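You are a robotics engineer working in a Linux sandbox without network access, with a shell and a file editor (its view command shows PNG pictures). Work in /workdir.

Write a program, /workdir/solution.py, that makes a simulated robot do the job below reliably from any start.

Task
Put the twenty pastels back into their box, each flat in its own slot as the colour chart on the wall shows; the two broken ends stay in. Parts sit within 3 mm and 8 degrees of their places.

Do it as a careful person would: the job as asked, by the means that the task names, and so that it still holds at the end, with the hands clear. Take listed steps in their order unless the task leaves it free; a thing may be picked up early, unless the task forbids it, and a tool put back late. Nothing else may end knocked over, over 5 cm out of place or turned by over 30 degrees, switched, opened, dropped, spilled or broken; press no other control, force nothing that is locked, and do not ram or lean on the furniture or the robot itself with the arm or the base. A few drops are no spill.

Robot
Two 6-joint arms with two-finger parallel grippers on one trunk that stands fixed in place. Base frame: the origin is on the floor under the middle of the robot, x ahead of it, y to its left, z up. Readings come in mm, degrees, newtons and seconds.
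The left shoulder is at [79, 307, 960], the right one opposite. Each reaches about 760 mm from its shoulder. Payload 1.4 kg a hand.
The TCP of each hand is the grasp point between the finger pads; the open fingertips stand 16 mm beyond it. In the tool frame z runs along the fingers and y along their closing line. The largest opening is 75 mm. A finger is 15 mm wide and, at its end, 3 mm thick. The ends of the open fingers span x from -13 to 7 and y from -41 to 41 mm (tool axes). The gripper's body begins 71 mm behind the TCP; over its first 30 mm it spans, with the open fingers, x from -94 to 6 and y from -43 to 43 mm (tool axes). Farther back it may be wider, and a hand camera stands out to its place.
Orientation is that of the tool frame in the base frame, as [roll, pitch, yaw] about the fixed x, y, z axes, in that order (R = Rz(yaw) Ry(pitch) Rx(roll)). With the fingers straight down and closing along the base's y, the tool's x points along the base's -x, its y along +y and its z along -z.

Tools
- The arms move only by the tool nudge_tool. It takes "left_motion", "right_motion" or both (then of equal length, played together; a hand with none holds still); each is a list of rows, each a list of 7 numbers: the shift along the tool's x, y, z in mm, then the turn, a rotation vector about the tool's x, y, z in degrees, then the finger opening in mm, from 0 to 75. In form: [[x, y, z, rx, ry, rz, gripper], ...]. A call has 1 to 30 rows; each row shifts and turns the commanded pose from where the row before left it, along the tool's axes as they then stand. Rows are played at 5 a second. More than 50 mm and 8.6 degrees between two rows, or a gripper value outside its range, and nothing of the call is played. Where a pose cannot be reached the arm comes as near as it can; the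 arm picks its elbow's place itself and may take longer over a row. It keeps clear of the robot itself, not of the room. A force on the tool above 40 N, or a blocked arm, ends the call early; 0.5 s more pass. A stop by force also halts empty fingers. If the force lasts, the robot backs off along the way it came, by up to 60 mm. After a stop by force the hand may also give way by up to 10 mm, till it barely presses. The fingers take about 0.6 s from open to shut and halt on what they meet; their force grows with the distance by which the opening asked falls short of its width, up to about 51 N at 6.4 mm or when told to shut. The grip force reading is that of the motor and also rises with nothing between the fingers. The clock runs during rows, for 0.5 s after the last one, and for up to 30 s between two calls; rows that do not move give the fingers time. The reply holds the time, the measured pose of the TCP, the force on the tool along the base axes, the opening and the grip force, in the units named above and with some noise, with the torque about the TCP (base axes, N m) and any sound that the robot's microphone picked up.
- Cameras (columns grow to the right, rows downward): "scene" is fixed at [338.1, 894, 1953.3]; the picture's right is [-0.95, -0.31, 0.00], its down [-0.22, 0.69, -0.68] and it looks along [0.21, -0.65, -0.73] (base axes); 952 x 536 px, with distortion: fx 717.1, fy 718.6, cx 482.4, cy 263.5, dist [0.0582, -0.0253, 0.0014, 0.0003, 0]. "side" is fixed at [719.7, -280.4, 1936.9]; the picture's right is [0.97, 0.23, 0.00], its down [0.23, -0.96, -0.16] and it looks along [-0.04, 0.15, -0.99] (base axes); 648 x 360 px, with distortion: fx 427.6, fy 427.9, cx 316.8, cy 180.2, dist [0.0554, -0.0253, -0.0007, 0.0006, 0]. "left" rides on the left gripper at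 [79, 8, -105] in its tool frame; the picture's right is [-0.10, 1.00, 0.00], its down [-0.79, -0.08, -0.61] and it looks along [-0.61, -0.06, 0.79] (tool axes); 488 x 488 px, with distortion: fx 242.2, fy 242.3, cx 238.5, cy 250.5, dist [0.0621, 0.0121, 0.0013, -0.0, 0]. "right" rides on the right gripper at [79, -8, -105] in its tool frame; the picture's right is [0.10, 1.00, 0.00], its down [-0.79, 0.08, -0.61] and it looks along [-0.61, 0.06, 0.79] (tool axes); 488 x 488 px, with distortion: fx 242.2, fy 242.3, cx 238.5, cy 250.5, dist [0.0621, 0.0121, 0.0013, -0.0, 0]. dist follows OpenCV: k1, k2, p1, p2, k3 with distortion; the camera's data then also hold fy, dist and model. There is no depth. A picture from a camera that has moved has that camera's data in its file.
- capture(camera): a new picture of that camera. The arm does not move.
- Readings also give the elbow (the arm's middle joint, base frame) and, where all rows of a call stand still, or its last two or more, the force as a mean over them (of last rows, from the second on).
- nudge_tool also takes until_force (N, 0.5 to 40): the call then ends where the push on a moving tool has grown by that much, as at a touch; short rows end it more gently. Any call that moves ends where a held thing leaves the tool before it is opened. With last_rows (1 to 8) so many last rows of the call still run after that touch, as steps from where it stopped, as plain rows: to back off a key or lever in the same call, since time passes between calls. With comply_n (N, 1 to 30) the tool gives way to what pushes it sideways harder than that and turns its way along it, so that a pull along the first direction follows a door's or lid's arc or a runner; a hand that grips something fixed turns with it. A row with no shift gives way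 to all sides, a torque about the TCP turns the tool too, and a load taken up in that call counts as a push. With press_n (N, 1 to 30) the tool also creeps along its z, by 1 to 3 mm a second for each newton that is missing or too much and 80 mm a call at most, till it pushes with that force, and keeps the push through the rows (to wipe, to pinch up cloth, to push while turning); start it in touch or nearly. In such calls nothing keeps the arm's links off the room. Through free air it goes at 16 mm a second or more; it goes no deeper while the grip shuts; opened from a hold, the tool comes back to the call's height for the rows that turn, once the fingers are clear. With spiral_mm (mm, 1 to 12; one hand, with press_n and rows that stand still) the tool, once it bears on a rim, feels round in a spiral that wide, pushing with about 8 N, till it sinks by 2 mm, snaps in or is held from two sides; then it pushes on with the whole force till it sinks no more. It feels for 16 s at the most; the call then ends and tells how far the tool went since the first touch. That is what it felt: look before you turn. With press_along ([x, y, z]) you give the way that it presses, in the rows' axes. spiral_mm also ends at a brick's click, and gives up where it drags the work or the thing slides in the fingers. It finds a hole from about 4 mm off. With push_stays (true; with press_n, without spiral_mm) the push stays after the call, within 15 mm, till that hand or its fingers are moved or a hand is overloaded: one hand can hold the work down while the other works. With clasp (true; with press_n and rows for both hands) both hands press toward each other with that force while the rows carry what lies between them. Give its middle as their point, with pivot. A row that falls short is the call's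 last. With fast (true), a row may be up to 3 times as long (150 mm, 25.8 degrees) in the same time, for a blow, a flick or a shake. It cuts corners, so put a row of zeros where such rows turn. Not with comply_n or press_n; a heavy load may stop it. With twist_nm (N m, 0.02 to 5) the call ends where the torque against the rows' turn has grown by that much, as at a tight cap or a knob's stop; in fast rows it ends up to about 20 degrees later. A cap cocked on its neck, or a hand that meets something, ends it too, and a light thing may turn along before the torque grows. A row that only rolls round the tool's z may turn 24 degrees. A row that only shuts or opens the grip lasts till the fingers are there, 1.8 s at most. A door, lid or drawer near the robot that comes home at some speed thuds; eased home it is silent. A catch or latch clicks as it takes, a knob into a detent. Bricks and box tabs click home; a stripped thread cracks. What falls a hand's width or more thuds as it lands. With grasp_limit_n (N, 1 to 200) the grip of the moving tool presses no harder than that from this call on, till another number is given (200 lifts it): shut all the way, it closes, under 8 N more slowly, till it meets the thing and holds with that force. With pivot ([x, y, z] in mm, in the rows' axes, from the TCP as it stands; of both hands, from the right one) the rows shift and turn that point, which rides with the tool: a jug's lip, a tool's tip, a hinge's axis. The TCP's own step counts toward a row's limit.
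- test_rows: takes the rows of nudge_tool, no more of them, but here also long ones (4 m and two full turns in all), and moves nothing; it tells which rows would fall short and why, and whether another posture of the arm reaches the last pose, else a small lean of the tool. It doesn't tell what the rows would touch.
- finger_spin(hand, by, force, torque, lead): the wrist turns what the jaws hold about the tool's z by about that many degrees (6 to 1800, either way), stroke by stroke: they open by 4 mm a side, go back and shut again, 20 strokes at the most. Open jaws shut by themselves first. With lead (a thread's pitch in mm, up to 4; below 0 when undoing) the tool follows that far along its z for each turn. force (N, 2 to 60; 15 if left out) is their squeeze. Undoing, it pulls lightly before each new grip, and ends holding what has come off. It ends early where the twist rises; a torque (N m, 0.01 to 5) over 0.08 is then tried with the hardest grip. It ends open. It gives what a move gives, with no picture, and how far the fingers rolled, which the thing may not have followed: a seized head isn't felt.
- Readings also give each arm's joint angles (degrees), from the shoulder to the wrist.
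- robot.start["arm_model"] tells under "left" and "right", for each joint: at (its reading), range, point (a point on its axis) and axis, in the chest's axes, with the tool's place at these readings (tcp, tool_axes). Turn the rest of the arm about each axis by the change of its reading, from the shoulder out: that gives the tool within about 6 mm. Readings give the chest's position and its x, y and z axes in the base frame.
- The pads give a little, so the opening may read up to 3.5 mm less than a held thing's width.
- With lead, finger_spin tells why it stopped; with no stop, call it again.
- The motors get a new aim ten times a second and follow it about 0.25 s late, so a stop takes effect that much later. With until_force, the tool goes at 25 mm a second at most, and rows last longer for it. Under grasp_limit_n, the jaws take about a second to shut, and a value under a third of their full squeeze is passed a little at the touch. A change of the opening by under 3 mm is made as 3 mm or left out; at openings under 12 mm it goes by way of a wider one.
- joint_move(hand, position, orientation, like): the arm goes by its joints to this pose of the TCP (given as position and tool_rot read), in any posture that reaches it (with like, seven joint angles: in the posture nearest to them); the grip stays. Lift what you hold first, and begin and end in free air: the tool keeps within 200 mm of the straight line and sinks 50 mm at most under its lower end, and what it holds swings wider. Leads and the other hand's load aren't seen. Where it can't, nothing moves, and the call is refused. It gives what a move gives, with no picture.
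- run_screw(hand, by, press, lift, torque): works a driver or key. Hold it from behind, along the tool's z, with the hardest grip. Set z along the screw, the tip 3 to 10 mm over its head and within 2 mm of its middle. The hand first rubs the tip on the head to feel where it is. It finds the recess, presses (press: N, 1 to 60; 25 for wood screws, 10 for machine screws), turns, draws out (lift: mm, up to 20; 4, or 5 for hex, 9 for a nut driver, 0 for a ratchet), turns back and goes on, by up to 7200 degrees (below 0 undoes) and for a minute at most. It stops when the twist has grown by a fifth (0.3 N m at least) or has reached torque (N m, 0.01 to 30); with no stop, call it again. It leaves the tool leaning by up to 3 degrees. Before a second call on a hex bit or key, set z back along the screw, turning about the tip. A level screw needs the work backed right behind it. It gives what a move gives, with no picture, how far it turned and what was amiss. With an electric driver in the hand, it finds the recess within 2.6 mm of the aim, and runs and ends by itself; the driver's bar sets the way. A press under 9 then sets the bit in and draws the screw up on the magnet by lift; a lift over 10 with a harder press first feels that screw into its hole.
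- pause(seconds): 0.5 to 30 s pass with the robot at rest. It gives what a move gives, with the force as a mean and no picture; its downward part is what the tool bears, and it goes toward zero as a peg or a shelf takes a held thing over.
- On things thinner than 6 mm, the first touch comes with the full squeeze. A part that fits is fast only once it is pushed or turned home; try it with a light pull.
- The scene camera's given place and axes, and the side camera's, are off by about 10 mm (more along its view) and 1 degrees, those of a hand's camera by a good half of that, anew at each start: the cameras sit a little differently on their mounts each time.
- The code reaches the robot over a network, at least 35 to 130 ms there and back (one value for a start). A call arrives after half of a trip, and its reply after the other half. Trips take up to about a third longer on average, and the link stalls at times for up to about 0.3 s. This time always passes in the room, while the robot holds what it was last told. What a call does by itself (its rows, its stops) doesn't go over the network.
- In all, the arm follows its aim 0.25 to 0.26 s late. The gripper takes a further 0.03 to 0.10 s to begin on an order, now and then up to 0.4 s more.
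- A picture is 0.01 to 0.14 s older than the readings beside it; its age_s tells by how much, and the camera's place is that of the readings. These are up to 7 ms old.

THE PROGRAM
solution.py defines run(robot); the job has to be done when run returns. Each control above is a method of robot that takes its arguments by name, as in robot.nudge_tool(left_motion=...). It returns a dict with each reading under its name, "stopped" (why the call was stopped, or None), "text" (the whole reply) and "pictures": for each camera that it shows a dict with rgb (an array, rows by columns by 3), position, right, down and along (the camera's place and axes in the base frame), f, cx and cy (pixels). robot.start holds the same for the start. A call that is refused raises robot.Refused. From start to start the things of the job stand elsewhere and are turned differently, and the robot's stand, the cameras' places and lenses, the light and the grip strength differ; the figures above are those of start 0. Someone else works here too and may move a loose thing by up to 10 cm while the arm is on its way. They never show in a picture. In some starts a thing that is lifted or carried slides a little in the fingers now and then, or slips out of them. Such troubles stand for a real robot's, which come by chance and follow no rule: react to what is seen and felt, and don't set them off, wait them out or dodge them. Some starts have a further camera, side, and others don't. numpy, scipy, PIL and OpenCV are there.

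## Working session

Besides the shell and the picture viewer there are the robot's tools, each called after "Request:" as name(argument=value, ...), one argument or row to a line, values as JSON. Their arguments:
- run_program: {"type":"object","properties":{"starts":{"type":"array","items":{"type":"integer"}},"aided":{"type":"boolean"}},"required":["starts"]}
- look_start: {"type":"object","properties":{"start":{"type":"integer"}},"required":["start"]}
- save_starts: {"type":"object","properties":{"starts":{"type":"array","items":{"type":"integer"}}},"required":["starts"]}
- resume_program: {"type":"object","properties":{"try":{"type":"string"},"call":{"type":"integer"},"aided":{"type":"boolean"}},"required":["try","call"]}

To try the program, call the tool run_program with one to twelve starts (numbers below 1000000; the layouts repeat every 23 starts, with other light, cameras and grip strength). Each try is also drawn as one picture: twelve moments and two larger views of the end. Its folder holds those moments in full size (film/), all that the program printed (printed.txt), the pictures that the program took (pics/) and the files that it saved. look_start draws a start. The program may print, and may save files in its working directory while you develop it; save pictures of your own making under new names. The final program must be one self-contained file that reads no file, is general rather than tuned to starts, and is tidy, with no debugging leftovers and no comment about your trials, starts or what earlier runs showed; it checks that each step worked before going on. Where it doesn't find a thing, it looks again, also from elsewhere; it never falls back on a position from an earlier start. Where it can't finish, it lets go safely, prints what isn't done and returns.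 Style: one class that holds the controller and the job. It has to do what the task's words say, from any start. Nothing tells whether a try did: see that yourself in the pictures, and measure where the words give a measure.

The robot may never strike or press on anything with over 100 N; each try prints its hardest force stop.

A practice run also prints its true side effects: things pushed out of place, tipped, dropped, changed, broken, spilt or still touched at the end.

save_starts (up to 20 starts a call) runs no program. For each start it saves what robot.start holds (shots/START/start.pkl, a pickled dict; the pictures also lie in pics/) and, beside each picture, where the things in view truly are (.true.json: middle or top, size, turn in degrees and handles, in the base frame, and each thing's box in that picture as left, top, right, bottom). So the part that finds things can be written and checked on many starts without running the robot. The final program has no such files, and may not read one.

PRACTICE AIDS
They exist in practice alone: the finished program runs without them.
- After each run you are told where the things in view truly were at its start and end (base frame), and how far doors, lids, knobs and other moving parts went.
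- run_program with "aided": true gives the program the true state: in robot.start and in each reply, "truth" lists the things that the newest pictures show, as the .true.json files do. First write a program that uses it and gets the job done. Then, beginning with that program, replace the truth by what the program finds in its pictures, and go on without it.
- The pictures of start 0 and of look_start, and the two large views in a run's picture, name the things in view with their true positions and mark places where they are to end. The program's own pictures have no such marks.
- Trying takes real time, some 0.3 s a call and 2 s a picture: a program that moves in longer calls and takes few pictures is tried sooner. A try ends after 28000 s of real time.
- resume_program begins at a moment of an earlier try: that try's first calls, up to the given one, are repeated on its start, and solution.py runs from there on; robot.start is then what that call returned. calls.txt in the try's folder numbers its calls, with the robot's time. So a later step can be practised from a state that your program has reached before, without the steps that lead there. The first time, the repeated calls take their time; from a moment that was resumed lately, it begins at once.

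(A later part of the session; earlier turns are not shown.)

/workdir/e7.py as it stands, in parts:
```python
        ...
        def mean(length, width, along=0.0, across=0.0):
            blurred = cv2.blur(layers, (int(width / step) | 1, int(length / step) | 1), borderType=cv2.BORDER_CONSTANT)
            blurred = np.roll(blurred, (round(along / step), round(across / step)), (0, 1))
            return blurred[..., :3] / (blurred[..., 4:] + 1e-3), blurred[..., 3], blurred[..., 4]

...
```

Request:
run_program(
  starts=[157,158,159,160,161],
)

```text
start 157: the program ran to its end; ended at 2199 s after 1347 calls; force stops 0; side effects: none; picture: runs/061_start157/film.png
truly, at the start (base frame, mm): black pastel middle [472.0, 64.0, 765.0], turned 9.0 degrees; dark grey pastel middle [557.0, 198.0, 765.0], turned 129.0 degrees; umber pastel middle [489.0, -165.0, 765.0], turned -172.0 degrees; navy blue pastel middle [598.0, 116.0, 765.0], turned -174.0 degrees; royal blue pastel middle [467.0, -271.0, 765.0], turned 27.0 degrees; sky blue pastel middle [407.0, -151.0, 765.0], turned 0.0 degrees; dark green pastel middle [470.0, 114.0, 765.0], turned 39.0 degrees; teal pastel middle [517.0, -94.0, 765.0], turned 111.0 degrees; light green pastel middle [517.0, -199.0, 765.0], turned 171.0 degrees; yellow pastel middle [525.0, 63.0, 765.0], turned 73.0 degrees; dark brown pastel middle [544.0, -321.0, 765.0], turned 52.0 degrees; sienna pastel middle [484.0, -338.0, 765.0], turned 140.0 degrees; violet pastel middle [590.0, 26.0, 765.0], turned -163.0 degrees; magenta pastel middle [578.0, -44.0, 765.0], turned 143.0 degrees; red pastel middle [486.0, -416.0, 765.0], turned -22.0 degrees; dark orange pastel middle [388.0, 39.0, 765.0],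 turned 98.0 degrees
truly, at the end (base frame, mm): black pastel middle [642.0, -77.0, 771.0], turned -87.0 degrees; dark grey pastel middle [661.0, -75.0, 771.0], turned 93.0 degrees; umber pastel middle [680.0, -74.0, 771.0], turned -87.0 degrees; navy blue pastel middle [699.0, -73.0, 771.0], turned 93.0 degrees; royal blue pastel middle [719.0, -72.0, 771.0], turned 93.0 degrees; sky blue pastel middle [739.0, -71.0, 771.0], turned 93.0 degrees; dark green pastel middle [758.0, -69.0, 771.0], turned 93.0 degrees; teal pastel middle [777.0, -68.0, 771.0], turned -87.0 degrees; light green pastel middle [796.0, -67.0, 771.0], turned 93.0 degrees; yellow pastel middle [816.0, -65.0, 771.0], turned -87.0 degrees; dark brown pastel middle [643.0, -139.0, 771.0], turned 93.0 degrees; sienna pastel middle [663.0, -138.0, 771.0], turned 93.0 degrees; violet pastel middle [683.0, -136.0, 771.0], turned 93.0 degrees; magenta pastel middle [702.0, -135.0, 771.0], turned -87.0 degrees; red pastel middle [721.0, -134.0, 771.0], turned -87.0 degrees; dark orange pastel middle [741.0, -133.0, 771.0], turned -87.0 degrees
Trying again: the white pastel does not go into its slot
The ochre pastel is in its slot.
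The light green pastel is in its slot.
The teal pastel is in its slot.
The white pastel is in its slot.
The yellow pastel is in its slot.
The sky blue pastel is in its slot.
The peach pastel is in its slot.
The dark green pastel is in its slot.
The light orange pastel is in its slot.
The royal blue pastel is in its slot.
The dark orange pastel is in its slot.
The red pastel is in its slot.
The magenta pastel is in its slot.
The navy blue pastel is in its slot.
The umber pastel is in its slot.
The sienna pastel is in its slot.
The dark grey pastel is in its slot.
The violet pastel is in its slot.
The dark brown pastel is in its slot.
The black pastel is in its slot.
All twenty pastels are in their slots.

start 158: the program ran to its end; ended at 2607 s after 1609 calls; force stops 0; side effects: none; picture: runs/061_start158/film.png
truly, at the start (base frame, mm): black pastel middle [418.0, 276.0, 765.0], turned 112.0 degrees; dark grey pastel middle [588.0, -164.0, 765.0], turned 90.0 degrees; umber pastel middle [526.0, -196.0, 765.0], turned 16.0 degrees; navy blue pastel middle [571.0, 58.0, 765.0], turned -89.0 degrees; royal blue pastel middle [605.0, 135.0, 765.0], turned 155.0 degrees; sky blue pastel middle [414.0, 186.0, 765.0], turned 3.0 degrees; dark green pastel middle [530.0, 257.0, 765.0], turned -50.0 degrees; teal pastel middle [424.0, -200.0, 765.0], turned 178.0 degrees; light green pastel middle [571.0, -273.0, 765.0], turned 141.0 degrees; yellow pastel middle [600.0, 251.0, 765.0], turned -38.0 degrees; dark brown pastel middle [514.0, 32.0, 765.0], turned -173.0 degrees; sienna pastel middle [525.0, -33.0, 765.0], turned 7.0 degrees; violet pastel middle [432.0, 66.0, 765.0], turned -79.0 degrees; magenta pastel middle [433.0,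 139.0, 765.0], turned -83.0 degrees; red pastel middle [389.0, -324.0, 765.0], turned -56.0 degrees; dark orange pastel middle [522.0, 174.0, 765.0], turned -51.0 degrees
truly, at the end (base frame, mm): black pastel middle [632.0, 21.0, 771.0], turned 93.0 degrees; dark grey pastel middle [651.0, 21.0, 771.0], turned 93.0 degrees; umber pastel middle [671.0, 23.0, 771.0], turned 93.0 degrees; navy blue pastel middle [690.0, 23.0, 771.0], turned 93.0 degrees; royal blue pastel middle [710.0, 25.0, 771.0], turned 93.0 degrees; sky blue pastel middle [730.0, 26.0, 771.0], turned -87.0 degrees; dark green pastel middle [749.0, 27.0, 771.0], turned -87.0 degrees; teal pastel middle [768.0, 29.0, 771.0], turned 93.0 degrees; light green pastel middle [787.0, 30.0, 771.0], turned 93.0 degrees; yellow pastel middle [807.0, 32.0, 771.0], turned -87.0 degrees; dark brown pastel middle [634.0, -43.0, 771.0], turned -87.0 degrees; sienna pastel middle [653.0, -42.0, 771.0], turned 93.0 degrees; violet pastel middle [673.0, -40.0, 771.0], turned -87.0 degrees; magenta pastel middle [692.0, -39.0, 771.0], turned -87.0 degrees; red pastel middle [712.0, -37.0, 771.0], turned -87.0 degrees; dark orange pastel middle [732.0, -36.0, 771.0], turned -87.0 degrees
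The ochre pastel is in its slot.
Trying again: the peach pastel does not lie flat in its slot
Trying again: the peach pastel lies out of reach for this grasp
Trying again: the yellow pastel does not lie flat in its slot
The light orange pastel is in its slot.
The white pastel is in its slot.
Trying again: the fingers do not get down beside the red pastel
The light green pastel is in its slot.
The dark green pastel is in its slot.
The sky blue pastel is in its slot.
The yellow pastel is in its slot.
The royal blue pastel is in its slot.
The teal pastel is in its slot.
The navy blue pastel is in its slot.
Trying again: the magenta pastel does not lie flat in its slot
Trying again: the umber pastel does not lie flat in its slot
The violet pastel is in its slot.
The dark orange pastel is in its slot.
Trying again: the dark grey pastel lies out of reach for this grasp
The sienna pastel is in its slot.
The peach pastel is in its slot.
The red pastel is in its slot.
The magenta pastel is in its slot.
The umber pastel is in its slot.
The dark grey pastel is in its slot.
The black pastel is in its slot.
The dark brown pastel is in its slot.
All twenty pastels are in their slots.

start 159: the program ran to its end; ended at 1958 s after 1203 calls; force stops 0; side effects: none; picture: runs/061_start159/film.png
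truly, at the start (base frame, mm): black pastel middle [521.0, 146.0, 765.0], turned -112.0 degrees; dark grey pastel middle [417.0, -104.0, 765.0], turned 102.0 degrees; umber pastel middle [448.0, 123.0, 765.0], turned 154.0 degrees; navy blue pastel middle [507.0, -83.0, 765.0], turned 176.0 degrees; royal blue pastel middle [452.0, -233.0, 765.0], turned -132.0 degrees; sky blue pastel middle [516.0, -283.0, 765.0], turned -48.0 degrees; dark green pastel middle [351.0, 49.0, 765.0], turned 59.0 degrees; teal pastel middle [434.0, -330.0, 765.0], turned 180.0 degrees; light green pastel middle [508.0, -374.0, 765.0], turned 20.0 degrees; yellow pastel middle [533.0, -11.0, 765.0], turned 139.0 degrees; dark brown pastel middle [526.0, -181.0, 765.0], turned 45.0 degrees; sienna pastel middle [373.0, -441.0, 765.0], turned -18.0 degrees; violet pastel middle [432.0, -470.0, 765.0], turned 82.0 degrees; magenta pastel middle [381.0, -123.0, 765.0], turned -86.0 degrees; red pastel middle [490.0, -418.0, 765.0], turned -167.0 degrees; dark orange pastel middle [394.0, 10.0, 765.0], turned -89.0 degrees
truly, at the end (base frame, mm): black pastel middle [590.0, -126.0, 771.0], turned 93.0 degrees; dark grey pastel middle [609.0, -122.0, 771.0], turned 93.0 degrees; umber pastel middle [628.0, -120.0, 771.0], turned 93.0 degrees; navy blue pastel middle [648.0, -120.0, 771.0], turned -87.0 degrees; royal blue pastel middle [668.0, -119.0, 771.0], turned -87.0 degrees; sky blue pastel middle [687.0, -118.0, 771.0], turned 93.0 degrees; dark green pastel middle [707.0, -116.0, 771.0], turned -87.0 degrees; teal pastel middle [726.0, -114.0, 771.0], turned 93.0 degrees; light green pastel middle [745.0, -113.0, 771.0], turned -86.0 degrees; yellow pastel middle [764.0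, -112.0, 771.0], turned -87.0 degrees; dark brown pastel middle [592.0, -186.0, 771.0], turned 93.0 degrees; sienna pastel middle [611.0, -185.0, 771.0], turned -87.0 degrees; violet pastel middle [631.0, -183.0, 771.0], turned -87.0 degrees; magenta pastel middle [651.0, -182.0, 771.0], turned 93.0 degrees; red pastel middle [670.0, -180.0, 771.0], turned 93.0 degrees; dark orange pastel middle [690.0, -179.0, 771.0], turned 93.0 degrees
Trying again: the navy blue pastel lies out of reach for this grasp
The white pastel is in its slot.
The yellow pastel is in its slot.
The light green pastel is in its slot.
The ochre pastel is in its slot.
The teal pastel is in its slot.
The dark green pastel is in its slot.
The sky blue pastel is in its slot.
The peach pastel is in its slot.
The light orange pastel is in its slot.
The royal blue pastel is in its slot.
The dark orange pastel is in its slot.
The red pastel is in its slot.
The navy blue pastel is in its slot.
The magenta pastel is in its slot.
The violet pastel is in its slot.
The umber pastel is in its slot.
The dark grey pastel is in its slot.
The sienna pastel is in its slot.
The black pastel is in its slot.
Trying again: the dark brown pastel does not lie flat in its slot
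The dark brown pastel is in its slot.
All twenty pastels are in their slots.

start 160: the program ran to its end; ended at 2288 s after 1385 calls; force stops 0; side effects: none; picture: runs/061_start160/film.png
truly, at the start (base frame, mm): black pastel middle [379.0, 201.0, 765.0], turned -102.0 degrees; dark grey pastel middle [484.0, 81.0, 765.0], turned -103.0 degrees; umber pastel middle [367.0, 370.0, 765.0], turned -119.0 degrees; navy blue pastel middle [539.0, 206.0, 765.0], turned -88.0 degrees; royal blue pastel middle [536.0, -217.0, 765.0], turned -106.0 degrees; sky blue pastel middle [531.0, 60.0, 765.0], turned 59.0 degrees; dark green pastel middle [429.0, 314.0, 765.0], turned 23.0 degrees; teal pastel middle [457.0, -151.0, 765.0], turned 179.0 degrees; light green pastel middle [380.0, -204.0, 765.0], turned 35.0 degrees; yellow pastel middle [357.0, 279.0, 765.0], turned 42.0 degrees; dark brown pastel middle [380.0, -89.0, 765.0], turned -74.0 degrees; sienna pastel middle [548.0, -288.0, 765.0], turned -48.0 degrees; violet pastel middle [536.0, -3.0, 765.0], turned 130.0 degrees; magenta pastel middle [456.0, 359.0, 765.0], turned -2.0 degrees; red pastel middle [416.0, -1.0, 765.0], turned 18.0 degrees; dark orange pastel middle [466.0, 159.0, 765.0], turned 88.0 degrees
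truly, at the end (base frame, mm): black pastel middle [589.0, 69.0, 771.0], turned 94.0 degrees; dark grey pastel middle [608.0, 71.0, 771.0], turned 94.0 degrees; umber pastel middle [627.0, 73.0, 771.0], turned 94.0 degrees; navy blue pastel middle [647.0, 74.0, 771.0], turned 94.0 degrees; royal blue pastel middle [666.0, 75.0, 771.0], turned 94.0 degrees; sky blue pastel middle [686.0, 77.0, 771.0], turned 94.0 degrees; dark green pastel middle [706.0, 78.0, 771.0], turned -86.0 degrees; teal pastel middle [724.0, 80.0, 771.0], turned -86.0 degrees; light green pastel middle [743.0, 81.0, 771.0], turned 94.0 degrees; yellow pastel middle [763.0, 83.0, 771.0], turned 94.0 degrees; dark brown pastel middle [590.0, 8.0, 771.0], turned -86.0 degrees; sienna pastel middle [611.0, 9.0, 771.0], turned 94.0 degrees; violet pastel middle [630.0, 10.0, 771.0], turned 94.0 degrees; magenta pastel middle [649.0, 12.0, 771.0], turned -86.0 degrees; red pastel middle [669.0, 14.0, 771.0], turned 94.0 degrees; dark orange pastel middle [689.0, 15.0, 771.0], turned -86.0 degrees
The yellow pastel is in its slot.
The white pastel is in its slot.
The light green pastel is in its slot.
The dark green pastel is in its slot.
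The peach pastel is in its slot.
The sky blue pastel is in its slot.
The light orange pastel is in its slot.
The teal pastel is in its slot.
The dark orange pastel is in its slot.
The ochre pastel is in its slot.
The navy blue pastel is in its slot.
The umber pastel is in its slot.
The dark grey pastel is in its slot.
The red pastel is in its slot.
The royal blue pastel is in its slot.
The magenta pastel is in its slot.
The violet pastel is in its slot.
The sienna pastel is in its slot.
The black pastel is in its slot.
Trying again: the dark brown pastel does not lie flat in its slot
The dark brown pastel is in its slot.
All twenty pastels are in their slots.

start 161: the program ran to its end; ended at 2475 s after 1466 calls; force stops 0; side effects: none; picture: runs/061_start161/film.png
truly, at the start (base frame, mm): black pastel middle [522.0, 9.0, 765.0], turned 21.0 degrees; dark grey pastel middle [420.0, 116.0, 765.0], turned 177.0 degrees; umber pastel middle [564.0, 161.0, 765.0], turned 155.0 degrees; navy blue pastel middle [545.0, 62.0, 765.0], turned -149.0 degrees; royal blue pastel middle [451.0, -322.0, 765.0], turned 9.0 degrees; sky blue pastel middle [571.0, -69.0, 765.0], turned -178.0 degrees; dark green pastel middle [499.0, -62.0, 765.0], turned -151.0 degrees; teal pastel middle [566.0, -366.0, 765.0], turned 138.0 degrees; light green pastel middle [430.0, -264.0, 765.0], turned -147.0 degrees; yellow pastel middle [448.0, 255.0, 765.0], turned 1.0 degrees; dark brown pastel middle [396.0, -41.0, 765.0], turned 116.0 degrees; sienna pastel middle [576.0, -209.0, 765.0], turned 114.0 degrees; violet pastel middle [604.0, 88.0, 765.0], turned 115.0 degrees; magenta pastel middle [408.0, -176.0, 765.0], turned -162.0 degrees; red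 pastel middle [529.0, -195.0, 765.0], turned 112.0 degrees; dark orange pastel middle [429.0, 42.0, 765.0], turned 121.0 degrees
truly, at the end (base frame, mm): black pastel middle [640.0, -35.0, 771.0], turned 94.0 degrees; dark grey pastel middle [659.0, -31.0, 771.0], turned 94.0 degrees; umber pastel middle [678.0, -29.0, 771.0], turned 94.0 degrees; navy blue pastel middle [697.0, -28.0, 771.0], turned 94.0 degrees; royal blue pastel middle [717.0, -26.0, 771.0], turned 94.0 degrees; sky blue pastel middle [737.0, -25.0, 771.0], turned -86.0 degrees; dark green pastel middle [756.0, -24.0, 771.0], turned -86.0 degrees; teal pastel middle [775.0, -22.0, 771.0], turned -86.0 degrees; light green pastel middle [794.0, -20.0, 771.0], turned 94.0 degrees; yellow pastel middle [814.0, -18.0, 771.0], turned 94.0 degrees; dark brown pastel middle [642.0, -94.0, 771.0], turned -85.0 degrees; sienna pastel middle [662.0, -93.0, 771.0], turned -86.0 degrees; violet pastel middle [681.0, -92.0, 771.0], turned -86.0 degrees; magenta pastel middle [701.0, -90.0, 771.0], turned 94.0 degrees; red pastel middle [720.0, -88.0, 771.0], turned -86.0 degrees; dark orange pastel middle [740.0, -87.0, 771.0], turned -86.0 degrees
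The white pastel is in its slot.
The light green pastel is in its slot.
The ochre pastel is in its slot.
The teal pastel is in its slot.
The dark green pastel is in its slot.
The yellow pastel is in its slot.
The light orange pastel is in its slot.
The sky blue pastel is in its slot.
The dark orange pastel is in its slot.
The royal blue pastel is in its slot.
The red pastel is in its slot.
The peach pastel is in its slot.
The navy blue pastel is in its slot.
The magenta pastel is in its slot.
The umber pastel is in its slot.
The sienna pastel is in its slot.
The dark grey pastel is in its slot.
Trying again: the fingers do not get down beside the violet pastel
The violet pastel is in its slot.
The black pastel is in its slot.
Trying again: the fingers do not get down beside the dark brown pastel
The dark brown pastel is in its slot.
All twenty pastels are in their slots.
```

```bash
cd /workdir; python3 t162.py 061 -7 -6 -5 -4; cat t162.py; ls runs/061_start159 | head -20; grep -n "def worn_offset" -A32 solution.py
```

```text
import sys,glob,cv2,numpy as np
from PIL import Image
ims=[]
for r in sorted(glob.glob(f'runs/{sys.argv[1]}*')):
    fs=sorted(((int(f.split('/')[-1].split('_')[0]),f) for f in glob.glob(r+'/pics/*.png')))
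    for n,f in [fs[int(k)] for k in sys.argv[2:]]:
        im=(255*(np.array(Image.open(f).convert('RGB'))/255)**.7).astype(np.uint8)[:320,44:444].copy(); cv2.putText(im,f'{r[-3:]} {n}',(4,18),0,.6,(255,255,255),2); ims.append(im)
k=len(sys.argv)-2; Image.fromarray(np.vstack([np.hstack(ims[i:i+k]) for i in range(0,len(ims),k)])).save('v/a.png')
calls.txt
film
film.png
pics
printed.txt
solution.py
809:    def worn_offset(self, view, pastel):
810-        """How far the worn pastel lies from its slot's middle, going by the dark gaps; None if it isn't flat."""
811-        points = [(*pastel.slot + (x, y), FOAM) for x in np.arange(-1.5, 4.6, 0.75)
812-                  for y in np.linspace(-0.48, 0.48, 97) * pastel.slot_length]
813-        where = self.pixels(view, apply(self.box, points))
814-        light, options = map_coordinates(self.tones(view)[..., 2], where.T[::-1], order=1), []
815-        for way, offset in product((1, -1), np.arange(-5, 5.1, 0.25)):
816-            pose = self.box @ flat(*pastel.slot + (0, offset + 0.75 * way), 90 * way, FOAM - SIDE / 2)
817-            inside = np.tanh(self.outline_depth(view, pose, self.corners(pastel.size, True), where) / 1.5)
818-            options.append((np.corrcoef(inside, light)[0, 1], offset))
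819-        likeness, offset = max(options)
820-        return offset if likeness > 0.81 else None
821-
822-    def slot_edges(self, view, pastel, first, last):
823-        """Where an edge runs along a slot, between these distances behind its middle line, at three places of it."""
824-        span = pastel.size * (0.7 if pastel.worn else 1)
825-        return np.array([self.find_edge(view, self.box, [(*pastel.slot + (0, part * span), FOAM) for part in parts],
826-                                        (1, 0, 0), first, last) for parts in np.linspace(-0.3, 0.3, 27).reshape(3, 9)])
827-
828-    def slot_state(self, view, pastel):
829-        """What a slanting view from the front shows of a pastel in its slot, going by where its far edge appears."""
830-        edges, seated = self.slot_edges(view, pastel, 2.5, 11), raised(self.on_slot(pastel), -SIDE)
831-        colour, foam = [self.top_colour(view, seated @ flat(0, -behind, 0, 0), pastel.size) for behind in (0, 9.5)]
832-        if colour is None or foam is None:
833-            return 'hidden'
834-        if pastel.worn and self.worn_offset(view, pastel) is not None:
835-            return 'flat'
836-        if np.abs(edges - 5.2).max() > 1.6:
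837-            _, middle, outer = edges[::int(np.sign(pastel.slot[1]))]
838-            return 'slanting' if 4.8 < outer < 10.2 and (outer < 6.8 or abs(middle - outer) > 0.9) else 'askew'
839-        if self.unlike_in_glare(pastel, colour) > 6 or colour[2] < foam[2] - 0.2:
840-            return 'empty'
841-        return 'askew' if pastel.worn else 'flat'
```

View /workdir/v/a.png

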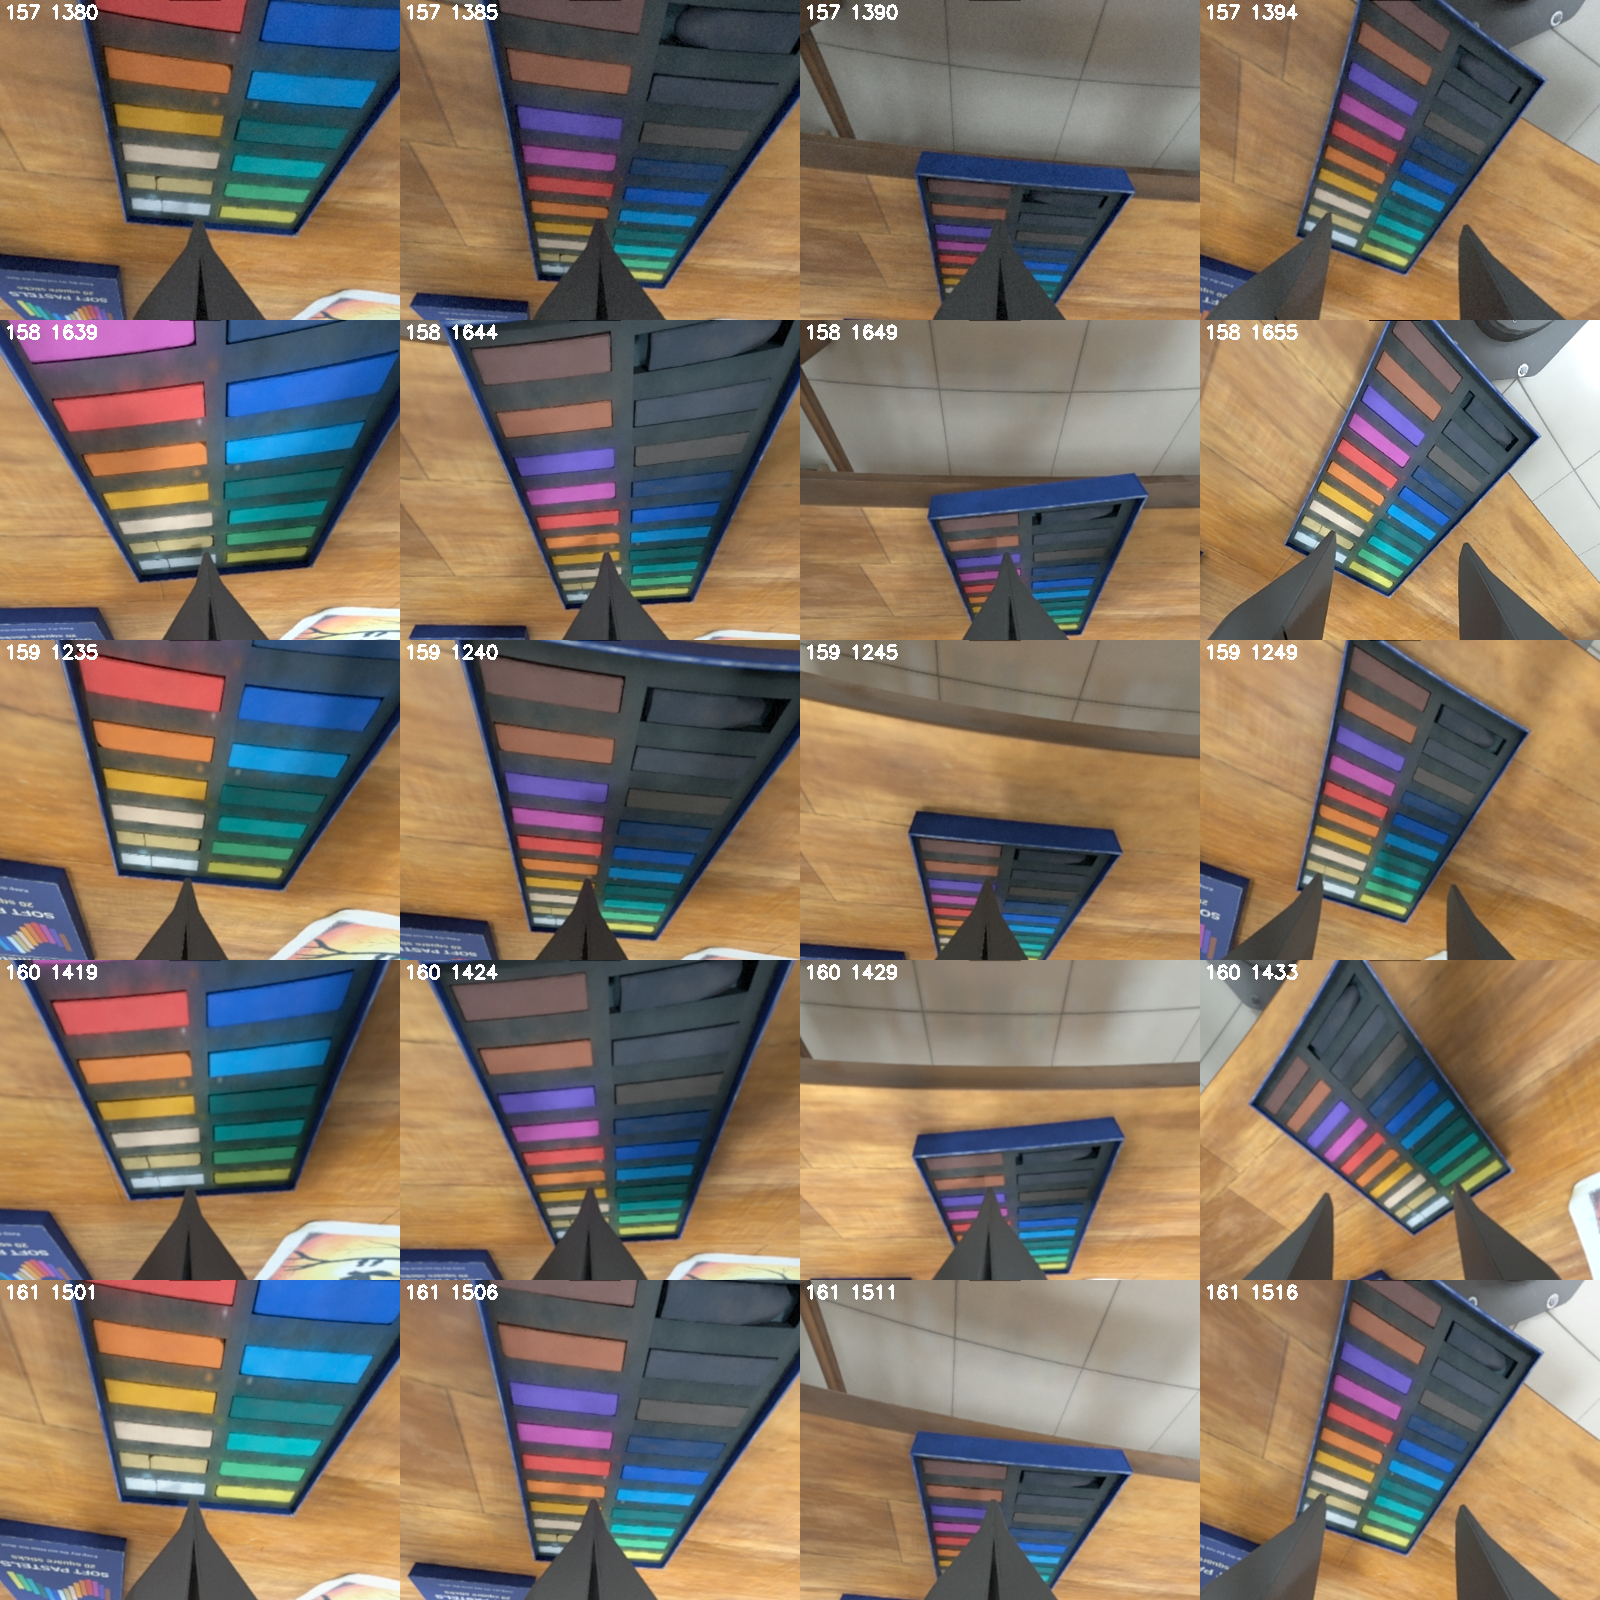

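```bash
cd /workdir; cat consts.py | head -60; cat runs/061_start159/printed.txt | head -5; grep -n "slot_length\|self.slot =" solution.py | head; ls shots | tr '\n' ' '; sed -n 1,60p dev.py
```

```text
GAMMA = 2.2

# The hand. Its frame here is that of the TCP moved to the ends of the fingers.
TIP = 16.0
TIP_SPAN = 78.0                 # between the middles of the open fingertips
TIP_CORNER = (6.3, 0, -2.7)     # the place between the fingertips' corners that the hand's camera sees
FINGER = np.array([[(7, 0, 0), (-6, 0, 0), (7, 3, 0), (-6, 3, 0),
                    (9, 0, -30), (8, 7, -30), (-27, 0, -30), (-27, 7, -30)],
                   [(9, 0, -30), (8, 7, -30), (-27, 0, -30), (-27, 7, -30),
                    (11, 0, -85), (6, 27, -66), (6, 27, -85), (-55, 0, -66)]], float)
BULGES = [(110, 0, -121), (-94, 43, -100), (-94, -43, -100)]   # the camera and the corners of the body
STAND = np.array([183, 862])    # they clear the robot's stand where they are this far ahead, or this high

# The arm's errors: its foot's pose, joint offsets, sag, backlash and the camera's pose on the hand.
ERROR_SPREAD = np.r_[8, 8, 6, 1, 1, 1.5, 2, 2, 3, 3, 3, 0.5, 0.5, 0.4, [0.06] * 6, [0.4] * 3, [0.6] * 3]
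ERROR_MEAN = np.r_[0, 0, 0, 0, -0.5, 0, [0] * 5, 0.5, 0, 0.5, 0.2, 0.06, 0, 0.05, 0.07, 0.07, [0] * 6]
VIEW_SPREAD = np.array([1.2, 1.2, 0.3, 0.25, 0.25, 0.6])

STRAIGHT_ELBOW = 28.0           # the elbow is kept bent beyond this reading
LAG = np.array([0.38, 1.2, 0.95, 0.95, 0.68, 0.62])     # degrees by which friction stops each joint short of its aim
STIFFNESS = np.array([1400, 1400, 1400, 175, 175, 175])     # N mm a degree
CARRY = 60.0                    # height of the fingertips on the way across the table
WOOD = np.array([0.39, 0.56])

# Poses for looking over the table, for the right arm: bearing, distance, height, yaw from the bearing, lean, roll.
SURVEY = [(-16, 400, 124, 100, -10, 0), (-16, 490, 124, 100, 0, 0), (32, 490, 124, 100, -10, 0),
          (32, 400, 124, 100, -10, 0), (24, 450, 124, 50, 0, 0), (22, 568, 106, 0, 30, 0),
          (32, 450, 124, -100, -10, 0), (28, 460, 44, -70, 0, 12), (0, 400, 124, -100, -10, 0),
          (8, 400, 124, -50, -10, 0), (-8, 400, 124, -50, -10, 0), (14, 440, 44, 10, 0, 0)]
REST = (-30, 300, 175, 0, 0, 0)

# The box: x runs to its far end, y to its left.
BOX = np.array([101.9, 63.8])   # half of its length and of its width
RIM, FOAM, SLOT_WIDTH = 22.0, 15.7, 10.8
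OVERHANG = 22.0                 # how far it may stand out over the table's edge while it is filled
FRONT_SLOTS = -87.0             # it is drawn near by its front row of slots,
FRONT_ROW = -80.0               # so those before this line are filled last

EDGE_STEP = 0.25
BOX_SPREAD = np.array([8, 8, 1.2, 0.6, 0.6, 8])

SIDE, DIAGONAL = 10.0, 14.1
HUE_SCALE = np.diag([1 / 0.11, 1 / 0.2])
TONE_STEP = np.float32([0.03, 0.06, 0.08])      # differences of tone that just show
BAR = 1.3                       # a patch that stands out by so many of them may be a pastel
GLARING = ('yellow', 'light orange', 'dark orange')     # strong light pales these, till their hue is like the wood's
# The chart, column by column from the back: name, tones against the wood, length, and the slot's x, y and length.
CHART = [
    ('yellow', (-0.39, 0.32, 0.32), 54, 88.2, 30.5, 55.3),
    ('light green', (-1.48, -0.20, 0.05), 52, 68.6, 29.9, 54.8),
    ('teal', (-2.70, -0.60, -0.33), 50, 49.3, 29.9, 53.5),
    ('dark green', (-1.65, -0.61, -0.53), 53, 30.5, 28.9, 56.3),
    ('sky blue', (-2.29, -1.03, -0.25), 52, 10.8, 29.0, 55.0),
    ('royal blue', (-1.46, -1.43, -0.38), 51, -8.9, 28.6, 54.6),
    ('navy blue', (-0.84, -1.04, -0.52), 51, -28.8, 28.6, 55.2),
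    ('umber', (-0.37, -0.54, -0.41), 51, -48.3, 29.1, 54.5),
    ('dark grey', (-0.52, -0.69, -0.59), 51, -67.6, 28.3, 54.9),
    ('black', (-0.51, -0.69, -0.74), 41, -87.0, 27.7, 54.8),
    ('white', (-0.49, -0.60, 0.70), 34, 87.5, -21.8, 35.4),
    ('ochre', (-0.28, -0.14, 0.40), 34, 68.2, -23.6, 37.8),
Trying again: the navy blue pastel lies out of reach for this grasp
The white pastel is in its slot.
The yellow pastel is in its slot.
The light green pastel is in its slot.
The ochre pastel is in its slot.
175:                               size=min(slot_length - 1.4, length + 5), slot=np.array([x, y]), slot_length=slot_length,
177:                        for k, (name, colour, length, x, y, slot_length) in enumerate(CHART)]
714:                 for edge in oblong(pastel.slot, np.array([SLOT_WIDTH, pastel.slot_length]) / 2, FOAM, (4, 1))]
812:                  for y in np.linspace(-0.48, 0.48, 97) * pastel.slot_length]
1055:        back = (pastel.slot_length - pastel.size) / 2 + 1.5 if pastel.worn else BACK
1056:        point = np.r_[pastel.slot + (0, outward * (pastel.slot_length / 2 - back)), FOAM]
1074:        x, y = pastel.slot + (min(lean / 5, 3), np.sign(pastel.slot[1]) * (along - pastel.slot_length / 2))
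1379:        gap = (pastel.slot[1] - place[1]) * np.sign(pastel.slot[1]) - pastel.slot_length / 2
0 1 10 1000 1001 1002 1003 1004 1005 1006 1007 1008 1009 1010 1011 1012 1013 1014 1015 1016 1017 1018 1019 1020 1021 1022 1023 1024 1025 1026 1027 1028 1029 1030 1031 1032 1033 1034 1035 1036 1037 1038 1039 1040 1041 1042 1043 1044 1045 1046 1047 1048 1049 1050 1051 1052 1053 1054 1055 1056 1057 1058 1059 11 12 13 14 147 149 15 150 151 154 16 17 18 19 2 20 21 22 3 4 5 6 7 8 9 import pickle,sys,time,glob,os
from PIL import Image
def source():
    parts=sorted(glob.glob('/workdir/p[0-9]*_*.py')); s=open(parts[0]).read()
    s=s.replace("\n\n\ndef turn(vector)","\n"+open('/workdir/consts.py').read()+"\n\ndef turn(vector)",1)
    return s+''.join(open(p).read() for p in parts[1:])
open('/workdir/v/_src.py','w').write(source()); exec(compile(source(),'/workdir/v/_src.py','exec'))
np.set_printoptions(suppress=True,linewidth=220,formatter={'float':lambda x:f'{x:6.2f}'})
def oldlog(path):
    L=pickle.load(open(path+'/log.pkl','rb')); j=PastelJob.__new__(PastelJob); j.robot=Record(start=L[0][2]); j.arms=[j.make_arm(h) for h in HANDS]
    import kin
    V=[]; last=L[0][2]; C=None; A={h:kin.Arm(last,h) for h in HANDS}
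    for n,k,r in L:
        if 'left_position' in r: last=r; C=k.get('C')
        for a in j.arms:
            if n=='capture' and a.hand in r['pictures']:
                q=j.refine_joints(a,j.read_joints(a,last),j.picture_pose(r['pictures'][a.hand])@inverse(a.mount)); qc=np.degrees(A[a.hand].ik(C[a.hand],np.radians(q))[0]); sl=np.tanh((q-qc)/.3)
                V.append(Record(arm=a,q=q,qc=qc,slack=sl,rgb=r['pictures'][a.hand]['rgb'],pose=j.camera_pose(a,q),truth=r.get('truth'),width=last[a.hand+'_gripper_width']))
    for a in j.arms:
        j.find_fingers(a,[v for v in V if v.arm is a and v.width>70][:12])
    for v in V: v.clear=j.clear_mask(v.arm,v.width); v.pose=j.camera_pose(v.arm,v.q,v.slack)
    return j,V
def show(ims,name='a',cols=None):
    if isinstance(ims,list):
        cols=cols or len(ims); ims=ims+[ims[0]*0]*(-len(ims)%cols); ims=np.vstack([np.hstack(ims[i:i+cols]) for i in range(0,len(ims),cols)])
    Image.fromarray(np.clip(ims,0,255).astype(np.uint8)).save(f'/workdir/v/{name}.png')
RUNS=[f'runs/007_start{s}' for s in range(101,109)]+['runs/006_start0','runs/006_start35']
def truth_of(V):
    T={}
    for v in V:
        for t in v.truth or []: T[t['name'].replace(' pastel','')]=t
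    return T
def calibrated(r):
    if not os.path.exists(r+'/cal.pkl'):
        j,V=oldlog(r); W=j.calibrate([v for v in V if v.width>70][:24]); pickle.dump((j.arms,W,j.dbg),open(r+'/cal.pkl','wb'))
    j=PastelJob.__new__(PastelJob); j.arms,W,j.dbg=pickle.load(open(r+'/cal.pkl','rb')); return j,W
def prep(j,W):
    for a in j.arms:
        a.wood=np.array([.39,.56]); U=[v for v in W if v.arm is a]
        a.wood=np.median([j.wood_tone(v)[:2] for v in U],0)
        for v in U: v.tones=None
def similarity(A,B):
    M,_=cv2.estimateAffinePartial2D(np.float32(A),np.float32(B),method=cv2.LMEDS); return M
def outline(im,j,v,pose,L,z=1,col=(255,255,255),off=(0,0)):
    c=(j.pixels(v,apply(pose,j.corners(L)))+.5-off)*z-.5; cv2.polylines(im,[np.round(cv2.convexHull(c.astype(np.float32))*16).astype(np.int32)],True,col,1,cv2.LINE_AA,4); return tuple(c.max(0).astype(int))
def mkp(j): j.pastels=[Record(name=n,colour=np.array(c),length=L,slot=np.array([x,y],float),slot_length=sl,home=False,pose=None) for n,c,L,x,y,sl in CHART]
def load(r):
    D=pickle.load(open(glob.glob(f'/workdir/runs/{r}*')[0]+'/dev.pkl','rb')); j=PastelJob.__new__(PastelJob); j.__dict__.update(D['state']); return j,{v.n:v for v in D['views']},D['log']
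def bright(im,g=.6): return (255*(im/255)**g).astype(np.uint8)
def trace(j,L):
    C={}; Q={}; out=[]
    for n,name,k,r in L:
        if name=='joint_move': C[k['hand']]=frame(Rotation.from_euler('xyz',k['orientation'],degrees=True).as_matrix(),k['position'])
        for a in j.arms:
            rows=k.get(a.hand+'_motion')
            if rows:
                A=[j.ideal_joints(a,C[a.hand])]
                for row in rows: C[a.hand]=C[a.hand]@twist(row[:6]); A.append(j.ideal_joints(a,C[a.hand]))
                out.append(Record(n=n,arm=a,aims=np.array(A),q0=Q[a.hand],q=j.ideal_joints(a,j.read_pose(a,r)),r=r))
            if a.hand+'_position' in r and name!='capture': Q[a.hand]=j.ideal_joints(a,j.read_pose(a,r))
```

```bash
cd /workdir; cat > t170.py <<'E'
import numpy as np,re
src=open('consts.py').read(); ns={'np':np}; exec(src,ns); C={c[0]:c for c in ns['CHART']}
order='black,dark grey,umber,navy blue,royal blue,sky blue,dark green,teal,light green,yellow,dark brown,sienna,violet,magenta,red,dark orange'.split(',')
R={157:'642 -77 661 -75 680 -74 699 -73 719 -72 739 -71 758 -69 777 -68 796 -67 816 -65 643 -139 663 -138 683 -136 702 -135 721 -134 741 -133',
158:'632 21 651 21 671 23 690 23 710 25 730 26 749 27 768 29 787 30 807 32 634 -43 653 -42 673 -40 692 -39 712 -37 732 -36',
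159:'590 -126 609 -122 628 -120 648 -120 668 -119 687 -118 707 -116 726 -114 745 -113 764 -112 592 -186 611 -185 631 -183 651 -182 670 -180 690 -179',
160:'589 69 608 71 627 73 647 74 666 75 686 77 706 78 724 80 743 81 763 83 590 8 611 9 630 10 649 12 669 14 689 15',
161:'640 -35 659 -31 678 -29 697 -28 717 -26 737 -25 756 -24 775 -22 794 -20 814 -18 642 -94 662 -93 681 -92 701 -90 720 -88 740 -87'}
np.set_printoptions(suppress=True,linewidth=200,precision=1)
S=np.array([C[n][3:5] for n in order]); print(S.T)
for k,s in R.items():
    P=np.array(s.split(),float).reshape(-1,2); a,b=S[1:]-S[1:].mean(0),P[1:]-P[1:].mean(0)
    t=np.arctan2((a[:,0]*b[:,1]-a[:,1]*b[:,0]).sum(),(a*b).sum()); M=np.array([[np.cos(t),-np.sin(t)],[np.sin(t),np.cos(t)]])
    d=(P-P[1:].mean(0))@M+S[1:].mean(0)-S; print(k,round(np.degrees(t),2),'dy',d[:,1],'black',d[0])
E
python3 t170.py
```

```text
[[-87.  -67.6 -48.3 -28.8  -8.9  10.8  30.5  49.3  68.6  88.2 -88.9 -69.1 -49.  -29.9 -10.4   9.4]
 [ 27.7  28.3  29.1  28.6  28.6  29.   28.9  29.9  29.9  30.5 -33.6 -33.8 -33.9 -33.6 -33.  -33.1]]
157 3.17 dy [ 0.3  0.6 -0.2  0.2  0.1 -0.4  0.7 -0.4 -0.4 -0.1 -0.4 -0.3  0.7  0.4 -0.3 -0.3] black [0.7 0.3]
158 3.31 dy [ 2.   0.3  0.3 -0.3  0.6  0.   0.  -0.1 -0.2  0.1 -0.7 -0.6  0.3 -0.1  0.2  0.1] black [0.1 2. ]
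159 3.32 dy [-1.8  0.5  0.6 -0.1 -0.2 -0.7  0.2  0.1  0.  -0.7 -0.5 -0.4  0.5  0.1  0.4  0.3] black [ 0.1 -1.8]
160 3.64 dy [-0.3 -0.1 -0.1  0.1 -0.1  0.2  0.  -0.1 -0.3 -0.2  0.  -0.1 -0.2  0.3  0.4  0.2] black [ 0.5 -0.3]
161 3.97 dy [-2.1  0.  -0.1  0.1  0.7 -0.1 -0.3 -0.7  0.   0.   0.2  0.  -0.2  0.1  0.2 -0.1] black [ 0.5 -2.1]
```

```bash
cd /workdir; md5sum solution.py final_v3.py
```

```text
72dd208b3234c7ee694f2f30686c5827  solution.py
72dd208b3234c7ee694f2f30686c5827  final_v3.py
```

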